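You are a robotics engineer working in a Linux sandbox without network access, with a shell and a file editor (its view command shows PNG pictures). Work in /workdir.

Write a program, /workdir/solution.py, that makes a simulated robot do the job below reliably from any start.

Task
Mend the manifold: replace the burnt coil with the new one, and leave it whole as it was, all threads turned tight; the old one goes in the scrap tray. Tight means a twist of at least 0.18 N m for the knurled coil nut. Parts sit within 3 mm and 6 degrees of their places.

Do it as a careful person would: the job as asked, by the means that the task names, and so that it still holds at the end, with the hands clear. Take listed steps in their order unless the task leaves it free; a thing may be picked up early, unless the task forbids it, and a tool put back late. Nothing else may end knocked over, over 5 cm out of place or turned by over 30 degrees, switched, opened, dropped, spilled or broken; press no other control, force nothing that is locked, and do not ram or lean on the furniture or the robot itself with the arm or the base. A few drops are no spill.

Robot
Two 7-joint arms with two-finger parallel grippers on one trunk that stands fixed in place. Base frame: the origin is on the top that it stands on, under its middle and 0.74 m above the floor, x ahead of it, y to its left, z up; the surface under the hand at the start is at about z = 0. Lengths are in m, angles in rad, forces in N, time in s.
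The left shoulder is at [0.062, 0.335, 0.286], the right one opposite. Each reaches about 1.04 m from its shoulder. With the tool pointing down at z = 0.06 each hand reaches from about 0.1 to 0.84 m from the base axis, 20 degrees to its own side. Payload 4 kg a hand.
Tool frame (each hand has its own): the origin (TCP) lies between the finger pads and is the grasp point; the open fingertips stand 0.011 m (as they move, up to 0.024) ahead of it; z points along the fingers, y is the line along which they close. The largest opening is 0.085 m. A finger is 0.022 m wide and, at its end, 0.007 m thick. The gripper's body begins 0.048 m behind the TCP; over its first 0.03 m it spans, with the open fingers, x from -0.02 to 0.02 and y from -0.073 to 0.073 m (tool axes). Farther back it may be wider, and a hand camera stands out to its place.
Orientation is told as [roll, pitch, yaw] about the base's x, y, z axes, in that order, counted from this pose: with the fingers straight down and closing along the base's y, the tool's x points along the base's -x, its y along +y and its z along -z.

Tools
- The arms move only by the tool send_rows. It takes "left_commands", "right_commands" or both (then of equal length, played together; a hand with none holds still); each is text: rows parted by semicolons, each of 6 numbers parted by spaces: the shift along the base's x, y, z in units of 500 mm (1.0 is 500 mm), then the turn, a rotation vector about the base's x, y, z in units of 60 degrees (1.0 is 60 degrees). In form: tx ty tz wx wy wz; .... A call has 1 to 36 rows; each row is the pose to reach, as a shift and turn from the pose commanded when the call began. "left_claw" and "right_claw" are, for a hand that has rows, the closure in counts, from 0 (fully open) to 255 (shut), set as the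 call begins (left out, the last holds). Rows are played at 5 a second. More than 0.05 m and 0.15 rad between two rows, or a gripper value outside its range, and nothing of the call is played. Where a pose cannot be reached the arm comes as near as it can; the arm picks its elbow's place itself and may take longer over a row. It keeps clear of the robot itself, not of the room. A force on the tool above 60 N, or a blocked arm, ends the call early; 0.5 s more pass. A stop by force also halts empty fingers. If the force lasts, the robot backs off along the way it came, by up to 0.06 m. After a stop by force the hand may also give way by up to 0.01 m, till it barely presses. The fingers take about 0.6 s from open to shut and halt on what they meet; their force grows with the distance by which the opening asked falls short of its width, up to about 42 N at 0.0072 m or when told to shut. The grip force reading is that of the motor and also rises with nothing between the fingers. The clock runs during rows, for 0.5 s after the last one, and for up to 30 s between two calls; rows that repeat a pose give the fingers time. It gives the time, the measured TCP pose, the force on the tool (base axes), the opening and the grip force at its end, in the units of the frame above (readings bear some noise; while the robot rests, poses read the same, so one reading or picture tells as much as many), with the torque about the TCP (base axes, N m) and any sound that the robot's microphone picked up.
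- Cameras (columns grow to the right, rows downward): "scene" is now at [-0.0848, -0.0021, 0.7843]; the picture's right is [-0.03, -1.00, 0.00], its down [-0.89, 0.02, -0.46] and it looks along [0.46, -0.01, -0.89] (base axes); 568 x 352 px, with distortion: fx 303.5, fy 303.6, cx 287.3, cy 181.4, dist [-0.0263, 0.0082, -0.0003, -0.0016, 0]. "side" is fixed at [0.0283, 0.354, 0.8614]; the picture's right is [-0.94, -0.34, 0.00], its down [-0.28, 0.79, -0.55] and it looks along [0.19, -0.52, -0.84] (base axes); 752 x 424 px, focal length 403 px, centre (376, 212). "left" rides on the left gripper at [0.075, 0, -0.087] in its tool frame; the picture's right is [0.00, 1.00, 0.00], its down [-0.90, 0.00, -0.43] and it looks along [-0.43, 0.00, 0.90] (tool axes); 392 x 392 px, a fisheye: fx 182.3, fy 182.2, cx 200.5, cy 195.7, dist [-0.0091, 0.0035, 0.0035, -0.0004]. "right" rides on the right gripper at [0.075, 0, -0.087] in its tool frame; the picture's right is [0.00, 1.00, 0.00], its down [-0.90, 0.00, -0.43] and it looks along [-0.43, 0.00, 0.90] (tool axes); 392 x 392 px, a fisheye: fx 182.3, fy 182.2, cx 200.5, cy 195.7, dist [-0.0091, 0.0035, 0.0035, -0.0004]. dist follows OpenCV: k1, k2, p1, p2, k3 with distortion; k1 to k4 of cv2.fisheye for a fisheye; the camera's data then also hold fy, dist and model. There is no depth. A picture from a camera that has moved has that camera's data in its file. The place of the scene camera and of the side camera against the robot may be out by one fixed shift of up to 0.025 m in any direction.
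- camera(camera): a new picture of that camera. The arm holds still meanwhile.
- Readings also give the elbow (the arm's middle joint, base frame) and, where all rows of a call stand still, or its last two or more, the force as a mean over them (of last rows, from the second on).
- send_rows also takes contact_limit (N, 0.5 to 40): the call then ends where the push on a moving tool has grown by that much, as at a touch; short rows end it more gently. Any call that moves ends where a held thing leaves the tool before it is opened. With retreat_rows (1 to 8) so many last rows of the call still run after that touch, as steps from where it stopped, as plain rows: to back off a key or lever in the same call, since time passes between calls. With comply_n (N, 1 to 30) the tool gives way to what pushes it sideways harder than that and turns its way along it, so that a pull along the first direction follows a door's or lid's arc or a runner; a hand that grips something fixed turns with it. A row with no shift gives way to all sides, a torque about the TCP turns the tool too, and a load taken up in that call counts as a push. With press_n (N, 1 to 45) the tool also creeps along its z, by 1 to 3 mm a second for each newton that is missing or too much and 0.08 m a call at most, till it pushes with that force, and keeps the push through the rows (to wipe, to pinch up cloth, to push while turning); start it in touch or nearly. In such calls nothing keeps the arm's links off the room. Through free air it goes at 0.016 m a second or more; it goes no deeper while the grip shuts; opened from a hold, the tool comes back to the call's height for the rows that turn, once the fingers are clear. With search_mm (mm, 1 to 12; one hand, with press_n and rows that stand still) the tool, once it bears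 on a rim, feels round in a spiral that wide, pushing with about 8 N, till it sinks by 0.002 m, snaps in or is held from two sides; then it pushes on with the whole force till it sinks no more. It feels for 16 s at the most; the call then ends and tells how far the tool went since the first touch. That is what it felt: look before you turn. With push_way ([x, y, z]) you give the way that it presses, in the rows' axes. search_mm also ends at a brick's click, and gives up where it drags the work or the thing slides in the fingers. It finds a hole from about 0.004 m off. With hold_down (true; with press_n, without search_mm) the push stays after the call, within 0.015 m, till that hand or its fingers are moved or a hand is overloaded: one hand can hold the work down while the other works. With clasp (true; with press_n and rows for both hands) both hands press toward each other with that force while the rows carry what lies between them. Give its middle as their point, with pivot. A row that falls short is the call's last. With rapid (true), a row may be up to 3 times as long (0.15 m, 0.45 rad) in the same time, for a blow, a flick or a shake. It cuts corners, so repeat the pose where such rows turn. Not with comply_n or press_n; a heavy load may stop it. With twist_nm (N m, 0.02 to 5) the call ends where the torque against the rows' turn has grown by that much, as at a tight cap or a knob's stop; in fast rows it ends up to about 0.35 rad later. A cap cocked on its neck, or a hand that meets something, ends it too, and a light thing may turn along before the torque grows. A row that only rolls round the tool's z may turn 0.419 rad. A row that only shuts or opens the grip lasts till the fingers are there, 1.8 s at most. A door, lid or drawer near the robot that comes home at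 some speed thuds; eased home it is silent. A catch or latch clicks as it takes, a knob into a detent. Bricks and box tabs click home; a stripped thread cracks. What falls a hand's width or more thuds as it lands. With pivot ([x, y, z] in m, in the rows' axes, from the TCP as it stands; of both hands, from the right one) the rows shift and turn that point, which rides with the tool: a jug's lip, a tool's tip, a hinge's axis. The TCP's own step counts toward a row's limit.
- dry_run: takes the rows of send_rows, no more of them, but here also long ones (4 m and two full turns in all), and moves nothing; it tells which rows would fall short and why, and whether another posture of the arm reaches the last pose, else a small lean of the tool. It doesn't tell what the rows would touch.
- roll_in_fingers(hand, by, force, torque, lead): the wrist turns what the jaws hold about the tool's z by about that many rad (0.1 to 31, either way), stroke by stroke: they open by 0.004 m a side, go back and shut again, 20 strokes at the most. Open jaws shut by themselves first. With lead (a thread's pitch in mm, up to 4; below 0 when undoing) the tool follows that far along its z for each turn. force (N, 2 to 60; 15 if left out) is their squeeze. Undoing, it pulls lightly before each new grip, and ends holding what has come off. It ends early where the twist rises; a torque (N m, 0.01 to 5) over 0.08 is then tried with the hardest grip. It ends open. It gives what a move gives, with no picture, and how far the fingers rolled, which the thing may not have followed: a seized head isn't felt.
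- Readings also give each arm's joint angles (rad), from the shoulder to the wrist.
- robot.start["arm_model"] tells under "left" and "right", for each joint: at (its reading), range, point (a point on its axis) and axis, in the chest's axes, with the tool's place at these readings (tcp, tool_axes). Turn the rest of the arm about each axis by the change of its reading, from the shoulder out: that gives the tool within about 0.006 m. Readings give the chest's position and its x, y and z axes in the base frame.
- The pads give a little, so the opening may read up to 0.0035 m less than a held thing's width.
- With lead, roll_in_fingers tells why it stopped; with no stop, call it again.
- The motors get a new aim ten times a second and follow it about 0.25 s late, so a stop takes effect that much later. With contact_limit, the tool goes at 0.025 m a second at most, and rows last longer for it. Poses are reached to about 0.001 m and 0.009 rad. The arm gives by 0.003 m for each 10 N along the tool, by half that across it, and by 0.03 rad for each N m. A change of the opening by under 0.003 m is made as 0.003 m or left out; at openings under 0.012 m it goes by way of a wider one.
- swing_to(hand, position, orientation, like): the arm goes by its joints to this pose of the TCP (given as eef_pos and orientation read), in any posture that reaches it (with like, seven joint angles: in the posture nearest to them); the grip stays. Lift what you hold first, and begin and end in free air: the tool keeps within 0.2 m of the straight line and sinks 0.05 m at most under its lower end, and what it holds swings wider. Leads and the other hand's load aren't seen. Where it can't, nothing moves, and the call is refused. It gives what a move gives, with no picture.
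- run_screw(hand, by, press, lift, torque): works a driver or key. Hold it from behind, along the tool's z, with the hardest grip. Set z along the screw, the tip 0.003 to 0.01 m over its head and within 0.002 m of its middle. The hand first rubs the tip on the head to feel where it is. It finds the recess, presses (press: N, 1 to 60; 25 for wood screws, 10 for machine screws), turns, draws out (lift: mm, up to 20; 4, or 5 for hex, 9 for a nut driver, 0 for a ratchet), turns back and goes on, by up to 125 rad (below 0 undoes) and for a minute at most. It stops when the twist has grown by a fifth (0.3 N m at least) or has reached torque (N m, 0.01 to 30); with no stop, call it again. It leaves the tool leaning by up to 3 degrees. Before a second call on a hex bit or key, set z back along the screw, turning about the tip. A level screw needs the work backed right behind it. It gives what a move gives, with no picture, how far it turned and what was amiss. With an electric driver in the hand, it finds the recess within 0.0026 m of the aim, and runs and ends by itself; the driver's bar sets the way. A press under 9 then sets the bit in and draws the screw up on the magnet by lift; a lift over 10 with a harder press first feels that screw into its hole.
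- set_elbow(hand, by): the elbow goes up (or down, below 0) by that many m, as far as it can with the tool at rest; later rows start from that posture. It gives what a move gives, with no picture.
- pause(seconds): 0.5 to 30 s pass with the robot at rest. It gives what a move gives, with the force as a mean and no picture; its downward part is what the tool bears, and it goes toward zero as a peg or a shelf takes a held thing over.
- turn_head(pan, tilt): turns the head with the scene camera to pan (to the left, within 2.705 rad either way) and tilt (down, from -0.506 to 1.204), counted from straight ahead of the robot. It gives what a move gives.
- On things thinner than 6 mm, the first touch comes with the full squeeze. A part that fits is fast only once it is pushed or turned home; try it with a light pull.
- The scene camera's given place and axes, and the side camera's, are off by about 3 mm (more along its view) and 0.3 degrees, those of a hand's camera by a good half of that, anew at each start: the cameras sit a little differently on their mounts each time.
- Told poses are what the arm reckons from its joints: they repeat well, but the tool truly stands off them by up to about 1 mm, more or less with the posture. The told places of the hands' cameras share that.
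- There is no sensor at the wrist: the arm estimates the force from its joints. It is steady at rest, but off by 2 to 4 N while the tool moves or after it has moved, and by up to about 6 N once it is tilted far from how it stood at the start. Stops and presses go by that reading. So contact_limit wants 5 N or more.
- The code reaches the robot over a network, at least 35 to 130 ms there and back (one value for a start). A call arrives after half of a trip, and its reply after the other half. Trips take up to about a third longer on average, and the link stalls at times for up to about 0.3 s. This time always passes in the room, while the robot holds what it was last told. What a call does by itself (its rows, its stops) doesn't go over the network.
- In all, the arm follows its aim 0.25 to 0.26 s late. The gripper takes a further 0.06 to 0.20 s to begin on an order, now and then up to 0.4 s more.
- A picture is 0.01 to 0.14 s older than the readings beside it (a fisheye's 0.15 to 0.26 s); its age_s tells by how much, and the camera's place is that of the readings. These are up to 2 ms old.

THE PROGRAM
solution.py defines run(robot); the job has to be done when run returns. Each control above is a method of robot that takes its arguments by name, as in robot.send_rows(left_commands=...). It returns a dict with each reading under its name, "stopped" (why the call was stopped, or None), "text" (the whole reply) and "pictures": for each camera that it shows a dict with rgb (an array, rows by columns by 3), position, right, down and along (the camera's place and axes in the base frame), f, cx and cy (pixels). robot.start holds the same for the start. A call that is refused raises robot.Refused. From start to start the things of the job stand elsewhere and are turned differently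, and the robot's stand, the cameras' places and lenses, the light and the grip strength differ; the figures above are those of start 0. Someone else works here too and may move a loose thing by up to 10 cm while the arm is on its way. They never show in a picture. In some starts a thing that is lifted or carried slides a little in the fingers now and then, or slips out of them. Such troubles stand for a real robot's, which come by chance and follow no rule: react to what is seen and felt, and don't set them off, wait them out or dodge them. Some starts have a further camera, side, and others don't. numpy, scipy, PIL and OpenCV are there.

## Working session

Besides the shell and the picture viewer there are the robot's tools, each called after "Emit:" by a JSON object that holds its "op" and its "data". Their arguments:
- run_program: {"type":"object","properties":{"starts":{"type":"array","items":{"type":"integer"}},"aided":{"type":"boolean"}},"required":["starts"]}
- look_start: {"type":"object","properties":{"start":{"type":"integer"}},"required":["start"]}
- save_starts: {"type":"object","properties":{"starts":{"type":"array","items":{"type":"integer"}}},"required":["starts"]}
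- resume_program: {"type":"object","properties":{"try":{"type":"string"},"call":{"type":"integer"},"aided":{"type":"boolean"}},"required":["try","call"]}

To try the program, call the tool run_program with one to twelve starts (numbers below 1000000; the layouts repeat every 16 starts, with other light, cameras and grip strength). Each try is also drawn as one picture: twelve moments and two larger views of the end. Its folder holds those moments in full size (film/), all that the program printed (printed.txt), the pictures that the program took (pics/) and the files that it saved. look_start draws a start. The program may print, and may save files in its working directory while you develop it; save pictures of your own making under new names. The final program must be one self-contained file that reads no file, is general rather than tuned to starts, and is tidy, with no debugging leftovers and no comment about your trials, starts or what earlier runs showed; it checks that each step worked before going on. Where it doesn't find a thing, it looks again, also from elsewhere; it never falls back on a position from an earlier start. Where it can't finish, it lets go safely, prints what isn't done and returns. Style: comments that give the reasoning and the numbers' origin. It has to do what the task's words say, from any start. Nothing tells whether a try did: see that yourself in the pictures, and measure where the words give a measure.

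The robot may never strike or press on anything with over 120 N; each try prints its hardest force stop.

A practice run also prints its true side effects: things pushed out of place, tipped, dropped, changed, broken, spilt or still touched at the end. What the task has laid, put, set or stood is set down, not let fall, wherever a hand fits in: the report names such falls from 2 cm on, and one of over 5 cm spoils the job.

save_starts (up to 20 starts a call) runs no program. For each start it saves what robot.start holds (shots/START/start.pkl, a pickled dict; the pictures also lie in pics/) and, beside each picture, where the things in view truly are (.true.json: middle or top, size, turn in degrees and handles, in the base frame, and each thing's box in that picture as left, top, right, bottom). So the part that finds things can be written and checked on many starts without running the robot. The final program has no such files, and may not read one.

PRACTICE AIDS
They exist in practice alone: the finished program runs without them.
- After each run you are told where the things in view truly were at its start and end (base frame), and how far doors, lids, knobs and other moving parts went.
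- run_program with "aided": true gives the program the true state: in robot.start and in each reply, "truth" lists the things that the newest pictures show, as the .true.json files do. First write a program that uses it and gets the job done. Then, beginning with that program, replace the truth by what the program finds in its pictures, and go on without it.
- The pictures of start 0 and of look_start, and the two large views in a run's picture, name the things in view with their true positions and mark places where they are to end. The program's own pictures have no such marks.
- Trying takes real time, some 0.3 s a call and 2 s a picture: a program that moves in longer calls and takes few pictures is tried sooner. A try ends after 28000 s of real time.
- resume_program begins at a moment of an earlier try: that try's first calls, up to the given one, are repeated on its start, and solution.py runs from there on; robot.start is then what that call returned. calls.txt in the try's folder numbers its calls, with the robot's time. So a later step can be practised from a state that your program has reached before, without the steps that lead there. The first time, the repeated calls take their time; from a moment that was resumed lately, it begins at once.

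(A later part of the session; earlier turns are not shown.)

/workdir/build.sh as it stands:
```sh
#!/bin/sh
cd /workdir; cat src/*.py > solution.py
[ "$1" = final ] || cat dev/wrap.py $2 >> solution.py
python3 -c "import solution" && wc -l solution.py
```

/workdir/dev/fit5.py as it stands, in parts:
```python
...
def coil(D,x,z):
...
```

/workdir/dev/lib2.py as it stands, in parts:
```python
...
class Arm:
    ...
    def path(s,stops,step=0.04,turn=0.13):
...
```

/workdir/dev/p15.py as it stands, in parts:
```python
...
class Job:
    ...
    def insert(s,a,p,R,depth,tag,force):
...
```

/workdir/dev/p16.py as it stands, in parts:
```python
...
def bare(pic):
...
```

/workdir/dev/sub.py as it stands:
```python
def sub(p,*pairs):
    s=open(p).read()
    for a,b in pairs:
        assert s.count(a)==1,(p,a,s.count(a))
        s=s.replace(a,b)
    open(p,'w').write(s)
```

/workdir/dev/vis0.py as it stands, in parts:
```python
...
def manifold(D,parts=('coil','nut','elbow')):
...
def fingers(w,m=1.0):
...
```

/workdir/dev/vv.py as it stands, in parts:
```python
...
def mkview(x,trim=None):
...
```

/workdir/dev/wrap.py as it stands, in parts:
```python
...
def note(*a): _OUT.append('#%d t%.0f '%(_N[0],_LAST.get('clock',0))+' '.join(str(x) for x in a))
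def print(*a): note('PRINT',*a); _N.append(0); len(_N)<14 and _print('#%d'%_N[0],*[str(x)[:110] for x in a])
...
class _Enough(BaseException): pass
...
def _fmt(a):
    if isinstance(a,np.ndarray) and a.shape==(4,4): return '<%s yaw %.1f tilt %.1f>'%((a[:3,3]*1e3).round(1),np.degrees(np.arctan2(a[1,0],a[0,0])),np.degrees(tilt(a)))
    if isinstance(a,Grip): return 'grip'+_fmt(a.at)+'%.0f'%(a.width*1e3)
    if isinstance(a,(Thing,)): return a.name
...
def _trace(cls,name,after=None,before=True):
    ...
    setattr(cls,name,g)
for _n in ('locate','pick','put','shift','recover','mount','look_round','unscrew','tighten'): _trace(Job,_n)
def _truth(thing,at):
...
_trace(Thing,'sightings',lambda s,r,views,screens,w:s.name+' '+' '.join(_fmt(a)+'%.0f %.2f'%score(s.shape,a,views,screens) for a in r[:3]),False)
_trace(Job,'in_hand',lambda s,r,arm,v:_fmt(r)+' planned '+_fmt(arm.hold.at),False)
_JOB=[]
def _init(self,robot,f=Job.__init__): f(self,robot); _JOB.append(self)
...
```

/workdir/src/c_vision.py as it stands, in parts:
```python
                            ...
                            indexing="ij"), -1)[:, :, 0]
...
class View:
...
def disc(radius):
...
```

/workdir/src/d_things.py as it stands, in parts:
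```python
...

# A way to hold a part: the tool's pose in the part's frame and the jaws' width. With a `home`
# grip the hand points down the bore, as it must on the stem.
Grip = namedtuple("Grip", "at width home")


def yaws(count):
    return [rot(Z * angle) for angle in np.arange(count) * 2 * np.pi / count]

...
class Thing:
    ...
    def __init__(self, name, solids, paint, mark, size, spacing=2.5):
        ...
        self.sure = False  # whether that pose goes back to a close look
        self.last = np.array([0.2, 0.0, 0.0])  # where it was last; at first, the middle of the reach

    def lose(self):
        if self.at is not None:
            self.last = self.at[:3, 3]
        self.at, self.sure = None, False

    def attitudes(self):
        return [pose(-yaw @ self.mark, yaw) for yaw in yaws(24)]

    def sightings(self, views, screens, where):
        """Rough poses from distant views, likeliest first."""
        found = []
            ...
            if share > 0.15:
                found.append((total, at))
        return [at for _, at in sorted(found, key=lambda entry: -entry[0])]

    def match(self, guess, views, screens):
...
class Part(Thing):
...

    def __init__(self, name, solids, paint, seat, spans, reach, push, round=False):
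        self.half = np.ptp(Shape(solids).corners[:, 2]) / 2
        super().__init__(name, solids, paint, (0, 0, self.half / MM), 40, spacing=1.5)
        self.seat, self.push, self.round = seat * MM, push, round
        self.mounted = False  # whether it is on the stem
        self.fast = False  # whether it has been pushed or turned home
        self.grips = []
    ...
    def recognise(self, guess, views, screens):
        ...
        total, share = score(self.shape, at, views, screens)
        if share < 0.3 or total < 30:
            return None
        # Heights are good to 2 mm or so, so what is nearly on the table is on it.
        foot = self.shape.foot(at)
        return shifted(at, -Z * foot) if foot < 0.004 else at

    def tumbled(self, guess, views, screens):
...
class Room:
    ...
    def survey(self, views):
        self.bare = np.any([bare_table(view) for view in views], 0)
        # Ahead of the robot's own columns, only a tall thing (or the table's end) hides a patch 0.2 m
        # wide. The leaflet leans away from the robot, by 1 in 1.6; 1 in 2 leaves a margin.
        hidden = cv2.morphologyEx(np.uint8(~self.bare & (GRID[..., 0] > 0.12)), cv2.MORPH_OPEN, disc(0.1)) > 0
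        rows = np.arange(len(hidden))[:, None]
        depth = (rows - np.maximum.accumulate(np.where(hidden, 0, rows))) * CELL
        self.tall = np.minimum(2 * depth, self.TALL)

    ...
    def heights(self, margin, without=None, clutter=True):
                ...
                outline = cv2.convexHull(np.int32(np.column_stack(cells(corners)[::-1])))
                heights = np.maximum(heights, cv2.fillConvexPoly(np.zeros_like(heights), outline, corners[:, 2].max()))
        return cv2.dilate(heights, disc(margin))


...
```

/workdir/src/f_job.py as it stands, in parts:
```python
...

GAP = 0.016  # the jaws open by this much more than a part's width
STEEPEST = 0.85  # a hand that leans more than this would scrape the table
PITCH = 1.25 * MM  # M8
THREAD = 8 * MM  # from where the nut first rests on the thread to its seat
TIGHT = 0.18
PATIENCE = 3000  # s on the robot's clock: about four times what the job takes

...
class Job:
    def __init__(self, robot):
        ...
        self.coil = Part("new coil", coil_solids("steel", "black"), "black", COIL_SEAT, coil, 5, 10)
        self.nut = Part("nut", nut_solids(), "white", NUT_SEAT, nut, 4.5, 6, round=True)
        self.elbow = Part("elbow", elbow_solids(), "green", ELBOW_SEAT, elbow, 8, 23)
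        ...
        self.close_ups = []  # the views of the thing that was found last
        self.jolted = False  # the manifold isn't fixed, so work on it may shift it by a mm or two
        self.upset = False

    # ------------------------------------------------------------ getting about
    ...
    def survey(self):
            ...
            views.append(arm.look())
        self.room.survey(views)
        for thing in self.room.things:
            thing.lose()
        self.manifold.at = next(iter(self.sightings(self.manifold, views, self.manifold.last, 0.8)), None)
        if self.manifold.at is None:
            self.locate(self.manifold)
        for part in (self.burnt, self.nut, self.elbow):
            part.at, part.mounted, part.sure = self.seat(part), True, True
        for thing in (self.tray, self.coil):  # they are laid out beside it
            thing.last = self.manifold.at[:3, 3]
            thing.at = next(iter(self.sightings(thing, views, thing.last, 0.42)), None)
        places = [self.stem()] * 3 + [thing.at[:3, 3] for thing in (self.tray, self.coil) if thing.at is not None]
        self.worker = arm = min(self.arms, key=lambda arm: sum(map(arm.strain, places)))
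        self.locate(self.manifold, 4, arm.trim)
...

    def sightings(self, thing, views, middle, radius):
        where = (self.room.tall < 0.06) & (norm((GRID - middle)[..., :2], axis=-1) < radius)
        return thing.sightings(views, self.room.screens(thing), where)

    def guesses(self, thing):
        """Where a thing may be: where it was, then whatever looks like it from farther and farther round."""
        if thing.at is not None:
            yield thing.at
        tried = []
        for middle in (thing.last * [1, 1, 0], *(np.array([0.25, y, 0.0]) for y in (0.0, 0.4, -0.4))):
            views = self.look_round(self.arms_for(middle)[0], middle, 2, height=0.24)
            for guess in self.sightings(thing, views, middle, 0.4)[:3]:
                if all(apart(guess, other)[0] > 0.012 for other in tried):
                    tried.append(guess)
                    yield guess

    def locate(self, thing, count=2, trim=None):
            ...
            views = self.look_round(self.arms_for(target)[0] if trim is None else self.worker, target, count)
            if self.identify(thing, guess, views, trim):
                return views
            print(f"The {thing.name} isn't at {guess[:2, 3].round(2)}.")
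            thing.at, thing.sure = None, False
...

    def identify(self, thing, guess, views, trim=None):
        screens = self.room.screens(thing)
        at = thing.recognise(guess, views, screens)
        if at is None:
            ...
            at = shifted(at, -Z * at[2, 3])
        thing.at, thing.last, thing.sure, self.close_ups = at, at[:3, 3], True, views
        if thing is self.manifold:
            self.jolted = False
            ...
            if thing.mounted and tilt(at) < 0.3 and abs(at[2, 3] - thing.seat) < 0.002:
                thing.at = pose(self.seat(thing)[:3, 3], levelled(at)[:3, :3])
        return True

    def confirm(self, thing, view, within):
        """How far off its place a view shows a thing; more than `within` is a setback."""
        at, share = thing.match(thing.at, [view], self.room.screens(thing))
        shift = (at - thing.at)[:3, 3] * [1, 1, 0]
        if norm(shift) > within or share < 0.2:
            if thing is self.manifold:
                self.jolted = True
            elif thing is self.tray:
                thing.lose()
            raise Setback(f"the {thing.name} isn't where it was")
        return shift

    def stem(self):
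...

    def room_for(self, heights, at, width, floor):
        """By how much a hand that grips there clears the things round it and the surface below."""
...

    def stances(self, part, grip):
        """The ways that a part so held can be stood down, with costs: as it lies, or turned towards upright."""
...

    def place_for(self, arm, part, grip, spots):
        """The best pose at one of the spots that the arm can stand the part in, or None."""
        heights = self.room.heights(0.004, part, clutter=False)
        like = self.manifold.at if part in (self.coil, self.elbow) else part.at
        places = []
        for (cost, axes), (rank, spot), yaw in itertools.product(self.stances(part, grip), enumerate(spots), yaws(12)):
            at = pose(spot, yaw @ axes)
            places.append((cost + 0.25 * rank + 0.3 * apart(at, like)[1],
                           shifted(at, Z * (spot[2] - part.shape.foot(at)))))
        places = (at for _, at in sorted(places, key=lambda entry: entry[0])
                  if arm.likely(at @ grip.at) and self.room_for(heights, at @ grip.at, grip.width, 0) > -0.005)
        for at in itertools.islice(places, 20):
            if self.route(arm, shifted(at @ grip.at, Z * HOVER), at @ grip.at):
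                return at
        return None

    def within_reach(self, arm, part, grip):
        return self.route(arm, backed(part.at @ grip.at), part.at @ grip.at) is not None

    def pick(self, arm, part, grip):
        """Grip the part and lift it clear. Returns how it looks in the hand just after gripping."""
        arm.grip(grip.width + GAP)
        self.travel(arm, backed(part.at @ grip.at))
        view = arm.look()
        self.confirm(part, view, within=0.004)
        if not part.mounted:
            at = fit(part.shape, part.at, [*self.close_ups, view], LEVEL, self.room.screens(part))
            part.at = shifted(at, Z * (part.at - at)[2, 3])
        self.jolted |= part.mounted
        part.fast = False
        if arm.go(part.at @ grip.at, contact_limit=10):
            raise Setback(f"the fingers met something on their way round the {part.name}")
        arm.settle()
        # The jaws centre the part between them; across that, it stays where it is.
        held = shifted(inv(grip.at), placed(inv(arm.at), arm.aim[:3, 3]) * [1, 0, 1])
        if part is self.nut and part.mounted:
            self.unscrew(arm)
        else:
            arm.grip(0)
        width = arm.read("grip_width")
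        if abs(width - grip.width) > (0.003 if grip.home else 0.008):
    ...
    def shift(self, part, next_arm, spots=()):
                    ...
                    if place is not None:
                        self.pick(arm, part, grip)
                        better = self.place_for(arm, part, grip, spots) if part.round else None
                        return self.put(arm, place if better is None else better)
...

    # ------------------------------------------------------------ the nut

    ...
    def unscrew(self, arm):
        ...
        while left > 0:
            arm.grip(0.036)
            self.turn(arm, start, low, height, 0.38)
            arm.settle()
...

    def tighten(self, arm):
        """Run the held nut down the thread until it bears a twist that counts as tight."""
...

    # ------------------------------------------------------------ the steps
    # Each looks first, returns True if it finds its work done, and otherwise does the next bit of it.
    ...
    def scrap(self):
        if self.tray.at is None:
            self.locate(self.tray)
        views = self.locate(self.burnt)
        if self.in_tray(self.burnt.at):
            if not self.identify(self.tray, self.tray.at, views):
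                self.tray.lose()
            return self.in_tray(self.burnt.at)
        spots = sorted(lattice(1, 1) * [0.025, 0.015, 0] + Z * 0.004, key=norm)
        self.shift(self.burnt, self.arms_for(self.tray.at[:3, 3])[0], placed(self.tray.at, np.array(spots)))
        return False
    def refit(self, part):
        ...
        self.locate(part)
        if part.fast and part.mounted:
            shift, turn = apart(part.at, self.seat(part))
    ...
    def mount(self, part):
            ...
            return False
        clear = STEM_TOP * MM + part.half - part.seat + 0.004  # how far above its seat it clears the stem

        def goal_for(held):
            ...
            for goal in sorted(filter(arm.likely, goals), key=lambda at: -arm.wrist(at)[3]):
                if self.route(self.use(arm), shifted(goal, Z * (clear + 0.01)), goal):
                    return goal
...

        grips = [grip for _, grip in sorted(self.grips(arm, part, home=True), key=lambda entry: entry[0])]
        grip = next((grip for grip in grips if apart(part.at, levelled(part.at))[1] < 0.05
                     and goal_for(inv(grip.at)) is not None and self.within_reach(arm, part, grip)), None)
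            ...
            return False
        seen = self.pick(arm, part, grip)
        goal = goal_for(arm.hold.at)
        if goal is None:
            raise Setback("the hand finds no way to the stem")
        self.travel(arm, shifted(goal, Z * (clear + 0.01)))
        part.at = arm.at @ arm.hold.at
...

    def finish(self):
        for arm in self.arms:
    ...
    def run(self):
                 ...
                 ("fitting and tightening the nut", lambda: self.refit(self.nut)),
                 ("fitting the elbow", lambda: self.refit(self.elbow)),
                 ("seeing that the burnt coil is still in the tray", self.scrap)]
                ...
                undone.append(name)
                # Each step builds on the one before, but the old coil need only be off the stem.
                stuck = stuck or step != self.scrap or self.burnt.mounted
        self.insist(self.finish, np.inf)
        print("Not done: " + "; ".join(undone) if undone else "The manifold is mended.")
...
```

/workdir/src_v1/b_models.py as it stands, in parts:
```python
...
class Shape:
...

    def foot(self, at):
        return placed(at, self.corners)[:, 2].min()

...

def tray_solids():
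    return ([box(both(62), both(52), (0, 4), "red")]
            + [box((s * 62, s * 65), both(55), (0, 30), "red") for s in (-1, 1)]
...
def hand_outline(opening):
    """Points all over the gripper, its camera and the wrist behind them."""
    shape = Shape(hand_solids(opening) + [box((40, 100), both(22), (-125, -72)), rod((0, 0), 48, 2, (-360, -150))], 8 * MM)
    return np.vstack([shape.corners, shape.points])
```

```bash
cd /workdir && cp -r src src_v2 && python3 - <<'E'
import sys; sys.path.insert(0,'dev')
from sub import sub
sub('src/b_models.py',
('''    def foot(self, at):
''','''    def distance(self, at, points):
        """How far the points stay outside the shape, at the least."""
        points = placed(inv(at), points)
        near = np.all((points > self.corners.min(0) - 0.02) & (points < self.corners.max(0) + 0.02), axis=1)
        return np.maximum.reduceat(points[near] @ self.normals.T - self.offsets, self.first, -1).min(initial=0.02)

    def foot(self, at):
'''),
('''    shape = Shape(hand_solids(opening) + [box((40, 100), both(22), (-125, -72)), rod((0, 0), 48, 2, (-360, -150))], 8 * MM)
    return np.vstack([shape.corners, shape.points])
''','''    body, flange, *fingers = hand_solids(opening)
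    camera, wrist = box((40, 100), both(22), (-125, -72)), rod((0, 0), 48, 2, (-360, -150))
    shapes = Shape([body, flange, camera, wrist], 8 * MM), Shape(fingers, 3 * MM)
    return np.vstack([points for shape in shapes for points in (shape.corners, shape.points)])
'''))
sub('src/d_things.py',
('''# A way to hold a part: the tool's pose in the part's frame and the jaws' width. With a `home`
# grip the hand points down the bore, as it must on the stem.
Grip = namedtuple("Grip", "at width home")
''','''# A way to hold a part: the tool's pose in the part's frame, the jaws' width on it and how much wider
# they come. With a `home` grip the hand points down the bore, as it must on the stem.
GAP = 0.016
Grip = namedtuple("Grip", "at width home gap", defaults=(False, GAP))
'''),
('''        self.last = np.array([0.2, 0.0, 0.0])  # where it was last; at first, the middle of the reach
''','''        self.last = np.array([0.2, 0.0, 0.0])  # where it was last; at first, the middle of the reach
        self.leads = []  # rough poses that remain to be looked at closely
'''),
('''        self.at, self.sure = None, False

    def attitudes(self):
        return [pose(-yaw''','''        self.at, self.sure, self.leads = None, False, []

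    def attitudes(self):
        return [pose(-yaw'''),
('''        """Rough poses from distant views, likeliest first."""''','''        """Rough poses from distant views: the best matches, and those nearest its last place, first."""'''),
('''                found.append((total, at))
        return [at for _, at in sorted(found, key=lambda entry: -entry[0])]
''','''                found.append((-total * share * np.exp(-norm((at[:3, 3] - self.last)[:2]) / 0.3), at))
        return cheapest_first(found)
'''),
('''def yaws(count):''','''def cheapest_first(choices):
    return [choice for _, choice in sorted(choices, key=lambda entry: entry[0])]


def yaws(count):'''),
("reach, push, round=False):","reach, push, is_round=False):"),
("seat * MM, push, round\n","seat * MM, push, is_round\n"),
("self.fast = False  # whether it has been pushed or turned home","self.home = False  # whether the hand has pushed, turned or set it where it belongs"),
('''        if share < 0.3 or total < 30:
            return None
        # Heights are good to 2 mm or so, so what is nearly on the table is on it.
        foot = self.shape.foot(at)
        return shifted(at, -Z * foot) if foot < 0.004 else at
''','''        return at if share > 0.3 and total > 30 else None
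'''),
('''        self.bare = np.any([bare_table(view) for view in views], 0)
        # Ahead of the robot's own columns, only a tall thing (or the table's end) hides a patch 0.2 m
        # wide. The leaflet leans away from the robot, by 1 in 1.6; 1 in 2 leaves a margin.
        hidden = cv2.morphologyEx(np.uint8(~self.bare & (GRID[..., 0] > 0.12)), cv2.MORPH_OPEN, disc(0.1)) > 0
''','''        self.bare = np.any([bare_table(view) for view in views], 0)
        self.tall[:] = 0
        # Beyond the robot's own columns and the known things, what hides a patch 0.2 m wide counts
        # as tall. The leaflet leans away from the robot, by 1 in 1.6; 1 in 2 leaves a margin.
        unknown = ~self.bare & (GRID[..., 0] > 0.12) & (self.heights(0.016, clutter=False) == 0)
        hidden = cv2.morphologyEx(np.uint8(unknown), cv2.MORPH_OPEN, disc(0.1)) > 0
'''),
('''                heights = np.maximum(heights, cv2.fillConvexPoly(np.zeros_like(heights), outline, corners[:, 2].max()))
        return cv2.dilate(heights, disc(margin))
''','''                block = cv2.fillConvexPoly(np.zeros_like(heights), outline, corners[:, 2].max())
                heights = np.maximum(heights, block)
        return cv2.dilate(heights, disc(margin))

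    def space(self, part, at, grip):
        """By how much a hand at that pose clears all but the part, with the jaws open and shut on it."""
        points = np.vstack([hand_outline(round(grip.width + gap, 3)) for gap in (grip.gap, 0)])
        return min([clearance(self.tall, at, points) + 0.004]
                   + [shape.distance(there, placed(at, points)) for shape, there in self.screens(part)])
'''))

sub('src/f_job.py',
("GAP = 0.016  # the jaws open by this much more than a part's width\n",""),
("TIGHT = 0.18\n","TIGHT = 0.18  # N m\nLOOSE = 0.036  # the jaws' opening between two strokes on a nut\n"),
("round=True","is_round=True"),
('''        self.jolted = False  # the manifold isn't fixed, so work on it may shift it by a mm or two
        self.upset = False
''','''        self.misses = []  # the tool's poses in the tries to grip since the last one that worked
        self.jolted = False  # the manifold isn't fixed, so work on it may shift it by a mm or two
        self.upset = False  # whether there has been a setback since the hands were last cleared
'''),
('''        self.room.survey(views)
        for thing in self.room.things:
            thing.lose()
        self.manifold.at = next(iter(self.sightings(self.manifold, views, self.manifold.last, 0.8)), None)
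        if self.manifold.at is None:
            self.locate(self.manifold)
        for part in (self.burnt, self.nut, self.elbow):
            part.at, part.mounted, part.sure = self.seat(part), True, True
        for thing in (self.tray, self.coil):  # they are laid out beside it
            thing.last = self.manifold.at[:3, 3]
            thing.at = next(iter(self.sightings(thing, views, thing.last, 0.42)), None)
''','''        for thing in self.room.things:
            thing.lose()
        for thing in (self.manifold, self.tray):
            self.sight(thing, views, thing.last, 0.8)
        self.room.survey(views)
        if self.manifold.at is None:
            self.locate(self.manifold)
        for part in (self.burnt, self.nut, self.elbow):
            part.at, part.mounted, part.sure = self.seat(part), True, True
        self.coil.last = self.manifold.at[:3, 3]  # it is laid out beside it
        self.sight(self.coil, views, self.coil.last, 0.42)
'''),
('''    def sightings(self, thing, views, middle, radius):
        where = (self.room.tall < 0.06) & (norm((GRID - middle)[..., :2], axis=-1) < radius)
        return thing.sightings(views, self.room.screens(thing), where)

    def guesses(self, thing):
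        """Where a thing may be: where it was, then whatever looks like it from farther and farther round."""
        if thing.at is not None:
            yield thing.at
        tried = []
        for middle in (thing.last * [1, 1, 0], *(np.array([0.25, y, 0.0]) for y in (0.0, 0.4, -0.4))):
            views = self.look_round(self.arms_for(middle)[0], middle, 2, height=0.24)
            for guess in self.sightings(thing, views, middle, 0.4)[:3]:
                if all(apart(guess, other)[0] > 0.012 for other in tried):
                    tried.append(guess)
                    yield guess
''','''    def sight(self, thing, views, middle, radius):
        """Take the likeliest match in distant views for the thing, and keep the next two as leads."""
        where = norm((GRID - middle)[..., :2], axis=-1) < radius
        if thing in self.parts:  # the leaflet is full of pictures of them
            where &= self.room.tall < 0.06
        thing.at, *thing.leads = thing.sightings(views, self.room.screens(thing), where)[:3] or [None]

    def guesses(self, thing):
        """Where a thing may be: where it was, then what looks like it round there, then all over the table."""
        tried = []
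        for middle in (None, thing.last * [1, 1, 0], *(np.array([0.25, y, 0.0]) for y in (0.0, 0.4, -0.4))):
            if middle is not None:
                self.sight(thing, self.look_round(self.arms_for(middle)[0], middle, 2, height=0.24), middle, 0.4)
            for guess in [thing.at, *thing.leads]:
                if guess is not None and all(apart(guess, other)[0] > 0.012 for other in tried):
                    tried += [] if thing.sure else [guess]
                    yield guess
            thing.at = None
'''),
('''            if self.identify(thing, guess, views, trim):
                return views
''','''            if thing in self.parts and self.tray.at is not None and apart(self.tray.at, guess)[0] < 0.13:
                self.identify(self.tray, self.tray.at, views)  # a part that fell may have pushed it
            if self.identify(thing, guess, views, trim):
                return views
'''),
('''    def identify(self, thing, guess, views, trim=None):
        screens''','''    def identify(self, thing, guess, views, trim=None):
        """Take a thing's pose from close views, if they show it. Given `trim`, measure the camera on it too."""
        screens'''),
('''        thing.at, thing.last, thing.sure, self.close_ups = at, at[:3, 3], True, views
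''','''        thing.at, thing.last, thing.sure, thing.leads = at, at[:3, 3], True, []
        self.close_ups = views
'''),
('''                thing.at = pose(self.seat(thing)[:3, 3], levelled(at)[:3, :3])
        return True
''','''                thing.at = pose(self.seat(thing)[:3, 3], levelled(at)[:3, :3])
            # Heights are good to 2 mm or so, so what is nearly on the ground is on it.
            above = thing.shape.foot(at) - TRAY_FLOOR * MM * self.in_tray(at)
            if above < 0.004:
                thing.at = shifted(at, -Z * above)
        return True
'''),
('''        """How far off its place a view shows a thing; more than `within` is a setback."""
        at, share = thing.match(thing.at, [view], self.room.screens(thing))
        shift = (at - thing.at)[:3, 3] * [1, 1, 0]
        if norm(shift) > within or share < 0.2:
            if thing is self.manifold:
                self.jolted = True
            elif thing is self.tray:
                thing.lose()
            raise Setback(f"the {thing.name} isn't where it was")
        return shift
''','''        """A last look before the hand closes in, since someone may have moved the thing meanwhile."""
        at, share = thing.match(thing.at, [view], self.room.screens(thing))
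        if norm((at - thing.at)[:2, 3]) > within or share < 0.2:
            self.jolted |= thing is self.manifold
            self.tray.sure &= thing is not self.tray
            raise Setback(f"the {thing.name} isn't where it was")
'''))
s=open('src/f_job.py').read()
a=s.index('    def room_for(self'); b=s.index('    def stances(self')
s=s[:a]+'''    def dip(self, at, grip, floor):
        """How far a hand that grips there must be raised to stay 1 mm above the floor."""
        return max(0.0, floor + 0.001 - placed(at, hand_outline(round(grip.width, 3)))[:, 2].min())

    def grips(self, arm, part, home):
        """The grips that there is room for where the part lies, with their costs."""
        for grip in part.grips:
            at = part.at @ grip.at
            if lean(at) > STEEPEST or abs(at[2, 1]) > 0.5 or home and not grip.home or not arm.likely(at):
                continue
            dip = self.dip(at, grip, part.shape.foot(part.at))
            cost = (lean(at) ** 2 + 0.3 * (not grip.home) + 0.05 * abs(arm.wrist(at)[3] - arm.wrist(arm.aim)[3])
                    + 0.5 * sum(apart(at, miss)[1] < 0.3 for miss in self.misses))
            # Next to another thing the jaws open less, or grip higher up or off the middle.
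            ways = []
            for gap, rise, side in itertools.product((GAP, GAP / 2), (dip, dip + 0.005), (0, 0.006, -0.006)):
                if rise < 0.008 and not (home and (side or rise > dip)):
                    there = shifted(at, Z * rise) @ pose(X * side)
                    way = grip._replace(at=inv(part.at) @ there, gap=gap)
                    space = self.room.space(part, there, way)
                    if space > -0.002:
                        ways.append((cost + 20 * (GAP - gap) + 50 * (rise + abs(side)) + 150 * max(0, 0.004 - space), way))
                    if space > 0.004:
                        break
            yield from sorted(ways, key=lambda entry: entry[0])[:1]

'''+s[b:]
a=s.index('    def place_for(self'); b=s.index('    # ------------------------------------------------------------ the nut')
s=s[:a]+'''    def place_for(self, arm, part, grip, spots):
        """The best pose at one of the spots that the arm can stand the part in, or None."""
        like = self.manifold.at if part in (self.coil, self.elbow) else part.at
        grip = grip._replace(gap=GAP)
        places = []
        for (cost, axes), (rank, spot), yaw in itertools.product(self.stances(part, grip), enumerate(spots), yaws(12)):
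            at = pose(spot, yaw @ axes)
            places.append((cost + 0.25 * rank + 0.3 * apart(at, like)[1],
                           shifted(at, Z * (spot[2] - part.shape.foot(at)))))
        places = (at for at in cheapest_first(places)
                  if arm.likely(at @ grip.at) and self.dip(at @ grip.at, grip, part.shape.foot(at)) < 0.006
                  and self.room.space(part, shifted(at @ grip.at, Z * 0.004), grip) > 0.002)
        for at in itertools.islice(places, 20):
            if self.route(arm, shifted(at @ grip.at, Z * HOVER), shifted(at @ grip.at, -Z * 0.012)):
                return at
        return None

    def within_reach(self, arm, part, grip):
        return self.route(arm, backed(part.at @ grip.at), part.at @ grip.at) is not None

    def pick(self, arm, part, grip):
        """Grip the part and lift it clear."""
        self.misses.append(part.at @ grip.at)
        arm.grip(grip.width + grip.gap)
        self.travel(arm, backed(part.at @ grip.at))
        view = arm.look()
        self.confirm(part, view, within=0.004)
        if not part.mounted:
            at = fit(part.shape, part.at, [*self.close_ups, view], LEVEL, self.room.screens(part))
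            part.at = shifted(at, Z * (part.at - at)[2, 3])
        self.jolted |= part.mounted
        part.home = False
        if arm.go(part.at @ grip.at, contact_limit=10):
            raise Setback(f"the fingers met something on their way round the {part.name}")
        arm.settle()
        # The jaws centre the part between them; across that, it stays where it is.
        held = shifted(inv(grip.at), placed(inv(arm.at), arm.aim[:3, 3]) * [1, 0, 1])
        if part is self.nut and part.mounted:
            self.unscrew(arm)
        else:
            arm.grip(0)
        width = arm.read("grip_width")
        if abs(width - grip.width) > (0.003 if grip.home else 0.008):
            raise Setback(f"the jaws read {width} m on the {part.name}")
        arm.hold = Hold(part, held, width)
        self.lift(arm)
        self.misses = []

    def lift(self, arm):
        """Raise what is held off the ground, or off the stem."""
        part, start = arm.hold.part, arm.aim
        part.at = arm.at @ arm.hold.at
        rise = STEM_TOP * MM + 0.008 - part.shape.foot(part.at) if self.off_stem(part.at[:3, 3]) < 0.01 else 0.0
        if arm.go(shifted(start, Z * max(rise, 0.012)), step=0.005, contact_limit=1.5 * part.push):
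            arm.go(start, step=0.005, contact_limit=10)
            self.let_go(arm)
            raise Setback(f"the {part.name} doesn't come free")
        part.at, part.mounted = arm.at @ arm.hold.at, False

    def let_go(self, arm):
        if arm.hold:
            part = arm.hold.part
            part.at = arm.at @ arm.hold.at
            part.mounted = self.off_stem(part.at[:3, 3]) < 0.006
            arm.hold = None
        arm.grip(arm.read("grip_width") + GAP)
        arm.back_out()

    def put(self, arm, place):
        """Lower what is held until it touches down, and let go."""
        part, goal = arm.hold.part, place @ inv(arm.hold.at)
        self.travel(arm, shifted(goal, Z * HOVER))
        part.at = arm.at @ arm.hold.at
        if self.in_tray(place):
            self.confirm(self.tray, arm.look(), within=0.008)
        # It may have slid in the fingers by 5 mm or more, either way.
        if arm.go(shifted(goal, Z * 0.012), contact_limit=8):
            self.room.bare[norm(GRID - place[:3, 3] * [1, 1, 0], axis=-1) < 0.05] = False
            raise Setback(f"something is in the way of the {part.name}")
        if not arm.go(shifted(goal, -Z * 0.012), step=0.002, contact_limit=6):
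            raise Setback(f"the {part.name} found no ground")
        self.let_go(arm)
        part.at, part.home = place, part is self.burnt and self.in_tray(place)

    def shift(self, part, next_arm, spots=()):
        """Move a part to one of the spots or, failing that, to a bare place in reach of the next arm."""
        arms = [self.worker] if part.mounted else self.arms_for(part.at[:3, 3])
        plans = [(arm, spots) for arm in arms if any(arm.strain(spot) < 0.1 for spot in spots)]
        for arm, spots in plans + [(arm, self.spots(part, [arm, next_arm])) for arm in arms]:
            grips = [(cost + min((stance for stance, _ in self.stances(part, grip)), default=9), grip)
                     for cost, grip in self.grips(arm, part, home=part.mounted)]
            for grip in cheapest_first(grips)[:30]:
                if self.within_reach(self.use(arm), part, grip):
                    place = self.place_for(arm, part, grip, spots)
                    if place is not None:
                        self.pick(arm, part, grip)
                        # Unscrewing leaves the hand turned another way.
                        better = self.place_for(arm, part, grip, spots) if part.round else None
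                        return self.put(arm, place if better is None else better)
        raise Setback(f"no hand can get at the {part.name}")

    def recover(self):
        """After a setback: stand down what is still held, and get the fingers clear."""
        for arm in (arm for arm in self.arms if not arm.parked):
            hold, width = arm.hold, arm.read("grip_width")
            if hold and width < hold.width - 0.005:
                print(f"The {hold.part.name} has slipped out of the fingers.")
                hold.part.at, hold.part.mounted = arm.at @ hold.at, False
                hold.part.lose()
                arm.hold, self.jolted = None, True
                arm.back_out()
            elif hold:
                self.lift(arm)
                place = self.place_for(arm, hold.part, Grip(inv(hold.at), width), self.spots(hold.part, [arm]))
                if place is None:
                    raise Setback(f"there is no place for the {hold.part.name}")
                self.put(arm, place)
            elif arm.aim[2, 3] < 0.16:
                self.let_go(arm)
        self.upset = False

'''+s[b:]
a=s.index('    def tighten(self'); b=s.index('    # ------------------------------------------------------------ the steps')
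s=s[:a]+'''    def try_twist(self, arm, start, angle):
        """Turn the gripped nut on to that angle and let it go. Returns the twist that it bore.

        The torque reading wanders with the posture, but not while the arm rests, so what it loses as
        the jaws open is that twist. The pads slip at 0.25 to 0.4 N m, which spares the thread.
        """
        self.turn(arm, start, angle, arm.aim[2, 3], 0.1)
        loaded = arm.read("torque")[2]
        arm.grip(LOOSE)
        return loaded - arm.read("torque")[2]

    def tighten(self, arm, start):
        """Run the nut down from the thread's end, where `start` grips it, until its twist counts as tight."""
        arm.grip(LOOSE)  # it settles square on the thread, however it sat in the fingers
        arm.go(start)
        low, high = self.sweep(arm)
        turns, twists = 0.0, [0.0]

        def height(turns):
            return start[2, 3] - min(turns * PITCH, THREAD - 0.001)

        while turns < THREAD / PITCH + 3:
            angle, _ = self.turn(arm, start, high, height(turns), 0.38)
            arm.settle()
            arm.grip(0)
            end = low + 0.3
            if not turns:  # a light push starts the thread
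                reached, _ = self.turn(arm, start, end, height(0), 0.14, press_n=4, twist_nm=0.3)
            else:
                reached, _ = self.turn(arm, start, end, height(turns + (angle - end) / (2 * np.pi)), 0.2, twist_nm=0.3)
            twists.append(self.try_twist(arm, start, reached - 0.25))
            turns += (angle - reached + 0.25) / (2 * np.pi)
            # One such measure may be 0.1 N m off, so it takes two in a row.
            if min(twists[-2:]) > TIGHT and turns > THREAD / PITCH - 1.5:
                print(f"The nut is home after {turns:.1f} turns and bears {twists[-2]:.2f}, then {twists[-1]:.2f} N m.")
                return
        raise Setback("the nut doesn't come tight")

'''+s[b:]
open('src/f_job.py','w').write(s)
sub('src/f_job.py',
('''            arm.grip(0.036)
            self.turn(arm, start, low, height, 0.38)''','''            arm.grip(LOOSE)
            self.turn(arm, start, low, height, 0.38)'''),
('''        if self.tray.at is None:
            self.locate(self.tray)
        views = self.locate(self.burnt)
        if self.in_tray(self.burnt.at):
            if not self.identify(self.tray, self.tray.at, views):
                self.tray.lose()
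            return self.in_tray(self.burnt.at)
        spots = sorted(lattice(1, 1) * [0.025, 0.015, 0] + Z * 0.004, key=norm)
''','''        if not self.tray.sure:
            self.locate(self.tray)
        self.locate(self.burnt)
        if self.burnt.home and self.in_tray(self.burnt.at):
            return self.tray.sure
        spots = sorted((lattice(1, 1) * [25, 15, 0] + Z * TRAY_FLOOR) * MM, key=norm)
'''),
("                self.identify(self.tray, self.tray.at, views)  # a part that fell may have pushed it\n",
 "                self.tray.sure = self.identify(self.tray, self.tray.at, views)  # it may have been pushed\n"),
("        if part.fast and part.mounted:","        if part.home and part.mounted:"),
('''        grips = [grip for _, grip in sorted(self.grips(arm, part, home=True), key=lambda entry: entry[0])]
''','''        grips = cheapest_first(self.grips(arm, part, home=True))
'''),
("        seen = self.pick(arm, part, grip)\n","        self.pick(arm, part, grip)\n"),
("        clear = STEM_TOP * MM + part.half - part.seat + 0.004  # how far above its seat it clears the stem\n",
 "        clear = STEM_TOP * MM + part.half - part.seat + 0.014  # this far above its seat it clears the stem well\n"),
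("self.route(self.use(arm), shifted(goal, Z * (clear + 0.01)), goal)","self.route(self.use(arm), shifted(goal, Z * clear), goal)"))
s=open('src/f_job.py').read()
a=s.index('        self.travel(arm, shifted(goal, Z * (clear + 0.01)))'); b=s.index('    def finish(self')
s=s[:a]+'''        self.travel(arm, shifted(goal, Z * clear))
        part.at = arm.at @ arm.hold.at
        self.confirm(self.manifold, arm.look(), within=0.002)
        arm.settle()
        self.jolted, arm.snapped = True, False
        rest = shifted(goal, Z * THREAD * part.round)
        arm.go(shifted(rest, -Z * 0.007), step=0.002, contact_limit=part.push)
        # A part that catches stops 8 mm or more too high; less than that is a slide in the fingers.
        for attempt in range(4):
            if arm.snapped if part is self.elbow else arm.at[2, 3] - rest[2, 3] < 0.006:
                break
            if attempt == 3:
                raise Setback(f"the {part.name} doesn't go down the stem")
            arm.play([arm.aim] * 3, press_n=max(part.push, 8), search_mm=3)
        if part.round:
            arm.hold, part.at, part.mounted = None, self.seat(part), True
            self.tighten(arm, pose((*self.stem()[:2], rest[2, 3]), levelled(rest)[:3, :3]))
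        self.let_go(arm)
        part.home = arm.snapped or part is not self.elbow
        return True

    def try_other_nut(self):
        """All threads are to be tight, so the blue coil's nut is tried too, by one short stroke.

        Its elbow stays on: the jaws straddle that, and its spout leaves them 0.6 rad of play either way.
        """
        self.locate(self.manifold)
        nut = self.manifold.at @ pose(np.array([STEM, 0, NUT_SEAT]) * MM)
        across = [nut @ grip.at for grip in self.nut.grips if grip.home and abs(grip.at[0, 1]) > 0.99]
        for arm, middle in itertools.product(self.arms_for(nut[:3, 3]), across):
            start, end = turned(middle, Z * 0.2), turned(middle, -Z * 0.2)
            if arm.likely(start) and arm.likely(end) and self.route(self.use(arm), backed(start), start, end):
                arm.grip(LOOSE)
                self.travel(arm, backed(start))
                self.confirm(self.manifold, arm.look(), within=0.003)
                self.jolted = True
                if arm.go(start, contact_limit=10):
                    raise Setback("the fingers met something on their way round the other nut")
                arm.settle()
                arm.grip(0)
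                twist = self.try_twist(arm, start, -0.4)
                print(f"The other nut bears {twist:.2f} N m.")
                arm.back_out()
                return twist > TIGHT
        raise Setback("no hand can get at the other nut")

'''+s[b:]
open('src/f_job.py','w').write(s)
sub('src/f_job.py',
('''                 ("fitting the elbow"''','''                 ("trying the other nut", self.try_other_nut),
                 ("fitting the elbow"'''),
('''                # Each step builds on the one before, but the old coil need only be off the stem.
                stuck = stuck or step != self.scrap or self.burnt.mounted
''','''                # Each step builds on the one before, save those away from the stem.
                stuck = stuck or step not in (self.scrap, self.try_other_nut) or self.burnt.mounted
'''))
sub('src/b_models.py',('''def tray_solids():
    return ([box(both(62), both(52), (0, 4), "red")]''','''TRAY_FLOOR = 4


def tray_solids():
    return ([box(both(62), both(52), (0, TRAY_FLOOR), "red")]'''))
sub('dev/wrap.py',("_trace(Job,'in_hand',lambda s,r,arm,v:_fmt(r)+' planned '+_fmt(arm.hold.at),False)\n",""),
("'%.0f'%(a.width*1e3)","'%.0f+%.0f'%(a.width*1e3,a.gap*1e3)"),("'unscrew','tighten')","'unscrew','tighten','try_other_nut')"))
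E
./build.sh dev
cat > dev/t5.py <<'E'
exec(open('dev/vv.py').read())
D=pickle.load(open('dev/surveys.pkl','rb')); ims=[]
for lay,(S,T) in list(D.items())[int(sys.argv[1])::2]:
    J=Job(_R); views=[mkview(x,np.zeros(6)) for x in S]; t0=time.time()
    for th in (J.manifold,J.tray): J.sight(th,views,th.last,0.8)
    J.room.survey(views)
    for p in (J.burnt,J.nut,J.elbow): p.at=J.seat(p)
    J.coil.last=J.manifold.at[:3,3]; J.sight(J.coil,views,J.coil.last,0.42)
    o=[]
    for th,nm in ((J.manifold,'manifold base'),(J.tray,'scrap tray'),(J.coil,'new coil')):
        t=[t for t in T if t['name']==nm][0]; o.append([round(norm((a[:3,3]-t['centre'])[:2])*1e3) for a in [th.at,*th.leads] if a is not None])
    near=norm(GRID-J.stem(),axis=-1)<0.08
    print(lay,o,'tall near stem %.2f'%J.room.tall[near].max(),'%.0fs'%(time.time()-t0))
E
python3 dev/t5.py 0 & python3 dev/t5.py 1; wait
```

```text
1564 solution.py
0 [[1, 5], [5], [4, 489, 462]] tall near stem 0.00 45s
2 [[5, 5], [8], [6, 425, 400]] tall near stem 0.00 39s
4 [[6, 5], [8, 574], [7, 146, 300]] tall near stem 0.00 39s
6 [[2, 1], [3], [4, 217, 376]] tall near stem 0.00 37s
8 [[1, 3], [2], [4, 153, 443]] tall near stem 0.00 32s
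10 [[2, 3], [3], [5, 448, 431]] tall near stem 0.00 46s
12 [[5, 4], [5], [3, 422, 243]] tall near stem 0.00 32s
14 [[4, 2, 183], [3], [2, 378, 381]] tall near stem 0.00 35s
1 [[3, 3], [4], [6, 251, 177]] tall near stem 0.00 50s
3 [[1, 0], [3], [5, 335, 363]] tall near stem 0.00 40s
5 [[2, 4], [2], [2, 318, 238]] tall near stem 0.00 37s
7 [[2, 1, 222], [3], [4, 369, 371]] tall near stem 0.00 34s
9 [[1, 3], [3], [10, 267, 159]] tall near stem 0.00 45s
11 [[3, 3, 254], [2, 572], [1, 295, 190]] tall near stem 0.00 47s
13 [[5, 6], [7], [3, 3, 183]] tall near stem 0.00 33s
15 [[1, 2], [4], [3, 353, 214]] tall near stem 0.00 32s
```

```bash
cd /workdir && cat > dev/probe.py <<'E'

def _probe(self,arm,f=Job.unscrew):
    def yaw():
        arm.look(); T=[t for t in _SHOTS[-1]['truth'] if t['name']=='knurled coil nut']
        return min(T,key=lambda t:self.off_stem(np.array(t['centre'])))['yaw']
    start=arm.aim; sign=-1 if arm.side=='left' else 1
    arm.grip(LOOSE); y0=yaw()
    for deg in (0,1,1,2,2,3,3,4,5,6,8):
        self.turn(arm,start,0,start[2,3],0.1); arm.grip(0); arm.call('pause',seconds=0.5)
        self.turn(arm,start,sign*np.radians(deg),start[2,3],0.02); a=arm.call('pause',seconds=1.0)[arm.side+'_torque'][2]
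        arm.grip(LOOSE); b=arm.call('pause',seconds=1.0)[arm.side+'_torque'][2]
        note('PROBE',sign*deg,'twist %.2f'%(a-b),'nut turned',yaw()-y0)
    raise _Enough()
Job.unscrew=_probe
E
./build.sh dev dev/probe.py
```

```text
1578 solution.py
```

Emit:
{"op": "run_program", "data": {"starts": [2,3], "aided": true}}

```text
start 2: the program ran to its end; ended at 226 s after 176 calls; force stops 0; side effects: none; picture: runs/024_start2/film.png
truly, at the start (base frame, m): manifold base middle [0.236, -0.311, 0.052], turned -70.0 degrees; new coil middle [0.145, -0.11, 0.026], turned -29.0 degrees; blue coil middle [0.248, -0.351, 0.06], turned -70.0 degrees; knurled coil nut middle [0.222, -0.271, 0.084], turned -70.0 degrees; drain elbow middle [0.228, -0.269, 0.103], turned -70.0 degrees; knurled coil nut middle [0.25, -0.35, 0.084], turned -70.0 degrees; drain elbow middle [0.257, -0.348, 0.103], turned -70.0 degrees; burnt coil middle [0.22, -0.272, 0.06], turned -70.0 degrees; scrap top [0.107, -0.577, 0.004], turned -69.0 degrees; manifold leaflet middle [0.486, -0.419, 0.133], turned -90.0 degrees; scrap tray middle [0.107, -0.577, 0.015], turned -69.0 degrees; panel dial middle [0.279, 0.12, 0.017], turned -90.0 degrees; display bezel middle [0.319, 0.155, 0.013], turned -90.0 degrees
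truly, at the end (base frame, m): manifold base middle [0.236, -0.311, 0.052], turned -70.0 degrees; new coil middle [0.145, -0.11, 0.026], turned -29.0 degrees; blue coil middle [0.248, -0.351, 0.06], turned -70.0 degrees; knurled coil nut middle [0.222, -0.271, 0.083], turned -85.0 degrees; drain elbow middle [0.338, -0.18, 0.01], turned -70.0 degrees; knurled coil nut middle [0.25, -0.35, 0.084], turned -70.0 degrees; drain elbow middle [0.257, -0.348, 0.103], turned -70.0 degrees; burnt coil middle [0.22, -0.272, 0.06], turned -70.0 degrees; scrap top [0.107, -0.577, 0.004], turned -69.0 degrees; spare coil board middle [0.178, -0.124, 0.004], turned -80.0 degrees; manifold leaflet middle [0.486, -0.419, 0.133], turned -90.0 degrees; scrap tray middle [0.107, -0.577, 0.015], turned -69.0 degrees; trim ring middle [0.231, 0.12, 0.018], turned -90.0 degrees; panel dial middle [0.279, 0.12, 0.017], turned -90.0 degrees; panel dial rack middle [0.271, 0.155, 0.009], turned -90.0 degrees; display bezel middle [0.319, 0.155, 0.013], turned -90.0 degrees
CAPPED

start 3: the program ran to its end; ended at 258 s after 179 calls; force stops 0; side effects: none; picture: runs/024_start3/film.png
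truly, at the start (base frame, m): manifold base middle [0.171, 0.043, 0.052], turned -74.0 degrees; new coil middle [0.161, 0.298, 0.026], turned 95.0 degrees; blue coil middle [0.181, 0.002, 0.06], turned -74.0 degrees; knurled coil nut middle [0.16, 0.083, 0.084], turned -74.0 degrees; drain elbow middle [0.166, 0.085, 0.103], turned -74.0 degrees; knurled coil nut middle [0.182, 0.003, 0.084], turned -74.0 degrees; drain elbow middle [0.189, 0.004, 0.103], turned -74.0 degrees; burnt coil middle [0.158, 0.083, 0.06], turned -74.0 degrees; scrap top [0.194, -0.172, 0.004], turned -121.0 degrees; manifold leaflet middle [0.487, 0.054, 0.133], turned -106.0 degrees; scrap tray middle [0.194, -0.172, 0.015], turned -121.0 degrees; spare coil board middle [0.218, 0.281, 0.004], turned -54.0 degrees; panel dial middle [0.279, 0.52, 0.017], turned -90.0 degrees; display bezel middle [0.319, 0.555, 0.013], turned -90.0 degrees; trim ring middle [0.231, 0.52, 0.018], turned -90.0 degrees
truly, at the end (base frame, m): manifold base middle [0.171, 0.043, 0.052], turned -74.0 degrees; new coil middle [0.161, 0.298, 0.026], turned 95.0 degrees; blue coil middle [0.18, 0.002, 0.06], turned -74.0 degrees; knurled coil nut middle [0.159, 0.083, 0.084], turned -40.0 degrees; drain elbow middle [0.304, 0.128, 0.01], turned -74.0 degrees; knurled coil nut middle [0.182, 0.003, 0.084], turned -74.0 degrees; drain elbow middle [0.189, 0.005, 0.103], turned -74.0 degrees; burnt coil middle [0.157, 0.083, 0.06], turned -74.0 degrees; scrap top [0.194, -0.172, 0.004], turned -121.0 degrees; spare coil board middle [0.218, 0.281, 0.004], turned -54.0 degrees; scrap tray middle [0.194, -0.172, 0.015], turned -121.0 degrees; manifold leaflet middle [0.487, 0.054, 0.133], turned -106.0 degrees
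CAPPED
```

```bash
cd /workdir && grep -h 'PROBE\|Trace\|Error' runs/024_start2/out.txt runs/024_start3/out.txt
```

```text
#66 t122 PROBE 0 twist -0.05 nut turned 0.0
#75 t132 PROBE -1 twist -0.03 nut turned 0.0
#84 t142 PROBE -1 twist 0.10 nut turned 0.0
#93 t152 PROBE -2 twist 0.18 nut turned -1.0
#102 t162 PROBE -2 twist -0.01 nut turned -2.0
#111 t173 PROBE -3 twist 0.05 nut turned -2.0
#120 t183 PROBE -3 twist -0.09 nut turned -4.0
#129 t194 PROBE -4 twist 0.02 nut turned -6.0
#138 t204 PROBE -5 twist -0.08 nut turned -9.0
#147 t215 PROBE -6 twist -0.01 nut turned -12.0
#156 t226 PROBE -8 twist 0.10 nut turned -15.0
#68 t150 PROBE 0 twist 0.00 nut turned 0.0
#77 t160 PROBE 1 twist -0.03 nut turned 1.0
#86 t171 PROBE 1 twist -0.05 nut turned 2.0
#95 t181 PROBE 2 twist -0.01 nut turned 4.0
#104 t192 PROBE 2 twist 0.01 nut turned 6.0
#113 t202 PROBE 3 twist -0.01 nut turned 8.0
#122 t213 PROBE 3 twist -0.02 nut turned 12.0
#131 t224 PROBE 4 twist 0.01 nut turned 16.0
#140 t235 PROBE 5 twist -0.02 nut turned 21.0
#149 t246 PROBE 6 twist -0.02 nut turned 26.0
#158 t258 PROBE 8 twist 0.00 nut turned 34.0
```

```bash
cd /workdir && cat > dev/probe.py <<'E'

def _probe(self,part):
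    def yaws_():
        self.worker.look(); p=placed(self.manifold.at,X*STEM*MM); o=[]
        for nm in ('knurled coil nut','drain elbow','blue coil','manifold base'):
            T=[t for t in _SHOTS[-1]['truth'] if t['name']==nm]
            o.append(min(T,key=lambda t:norm(np.array(t['centre'])-p))['yaw'] if T else np.nan)
        return np.array(o)
    y0=None
    for k in range(5):
        if y0 is None: y0=yaws_()
        self.try_other_nut(); note('PROBE',_OUT[-2][-30:],yaws_()-y0)
    raise _Enough()
Job.take_off=_probe
E
./build.sh dev dev/probe.py
```

```text
1578 solution.py
```

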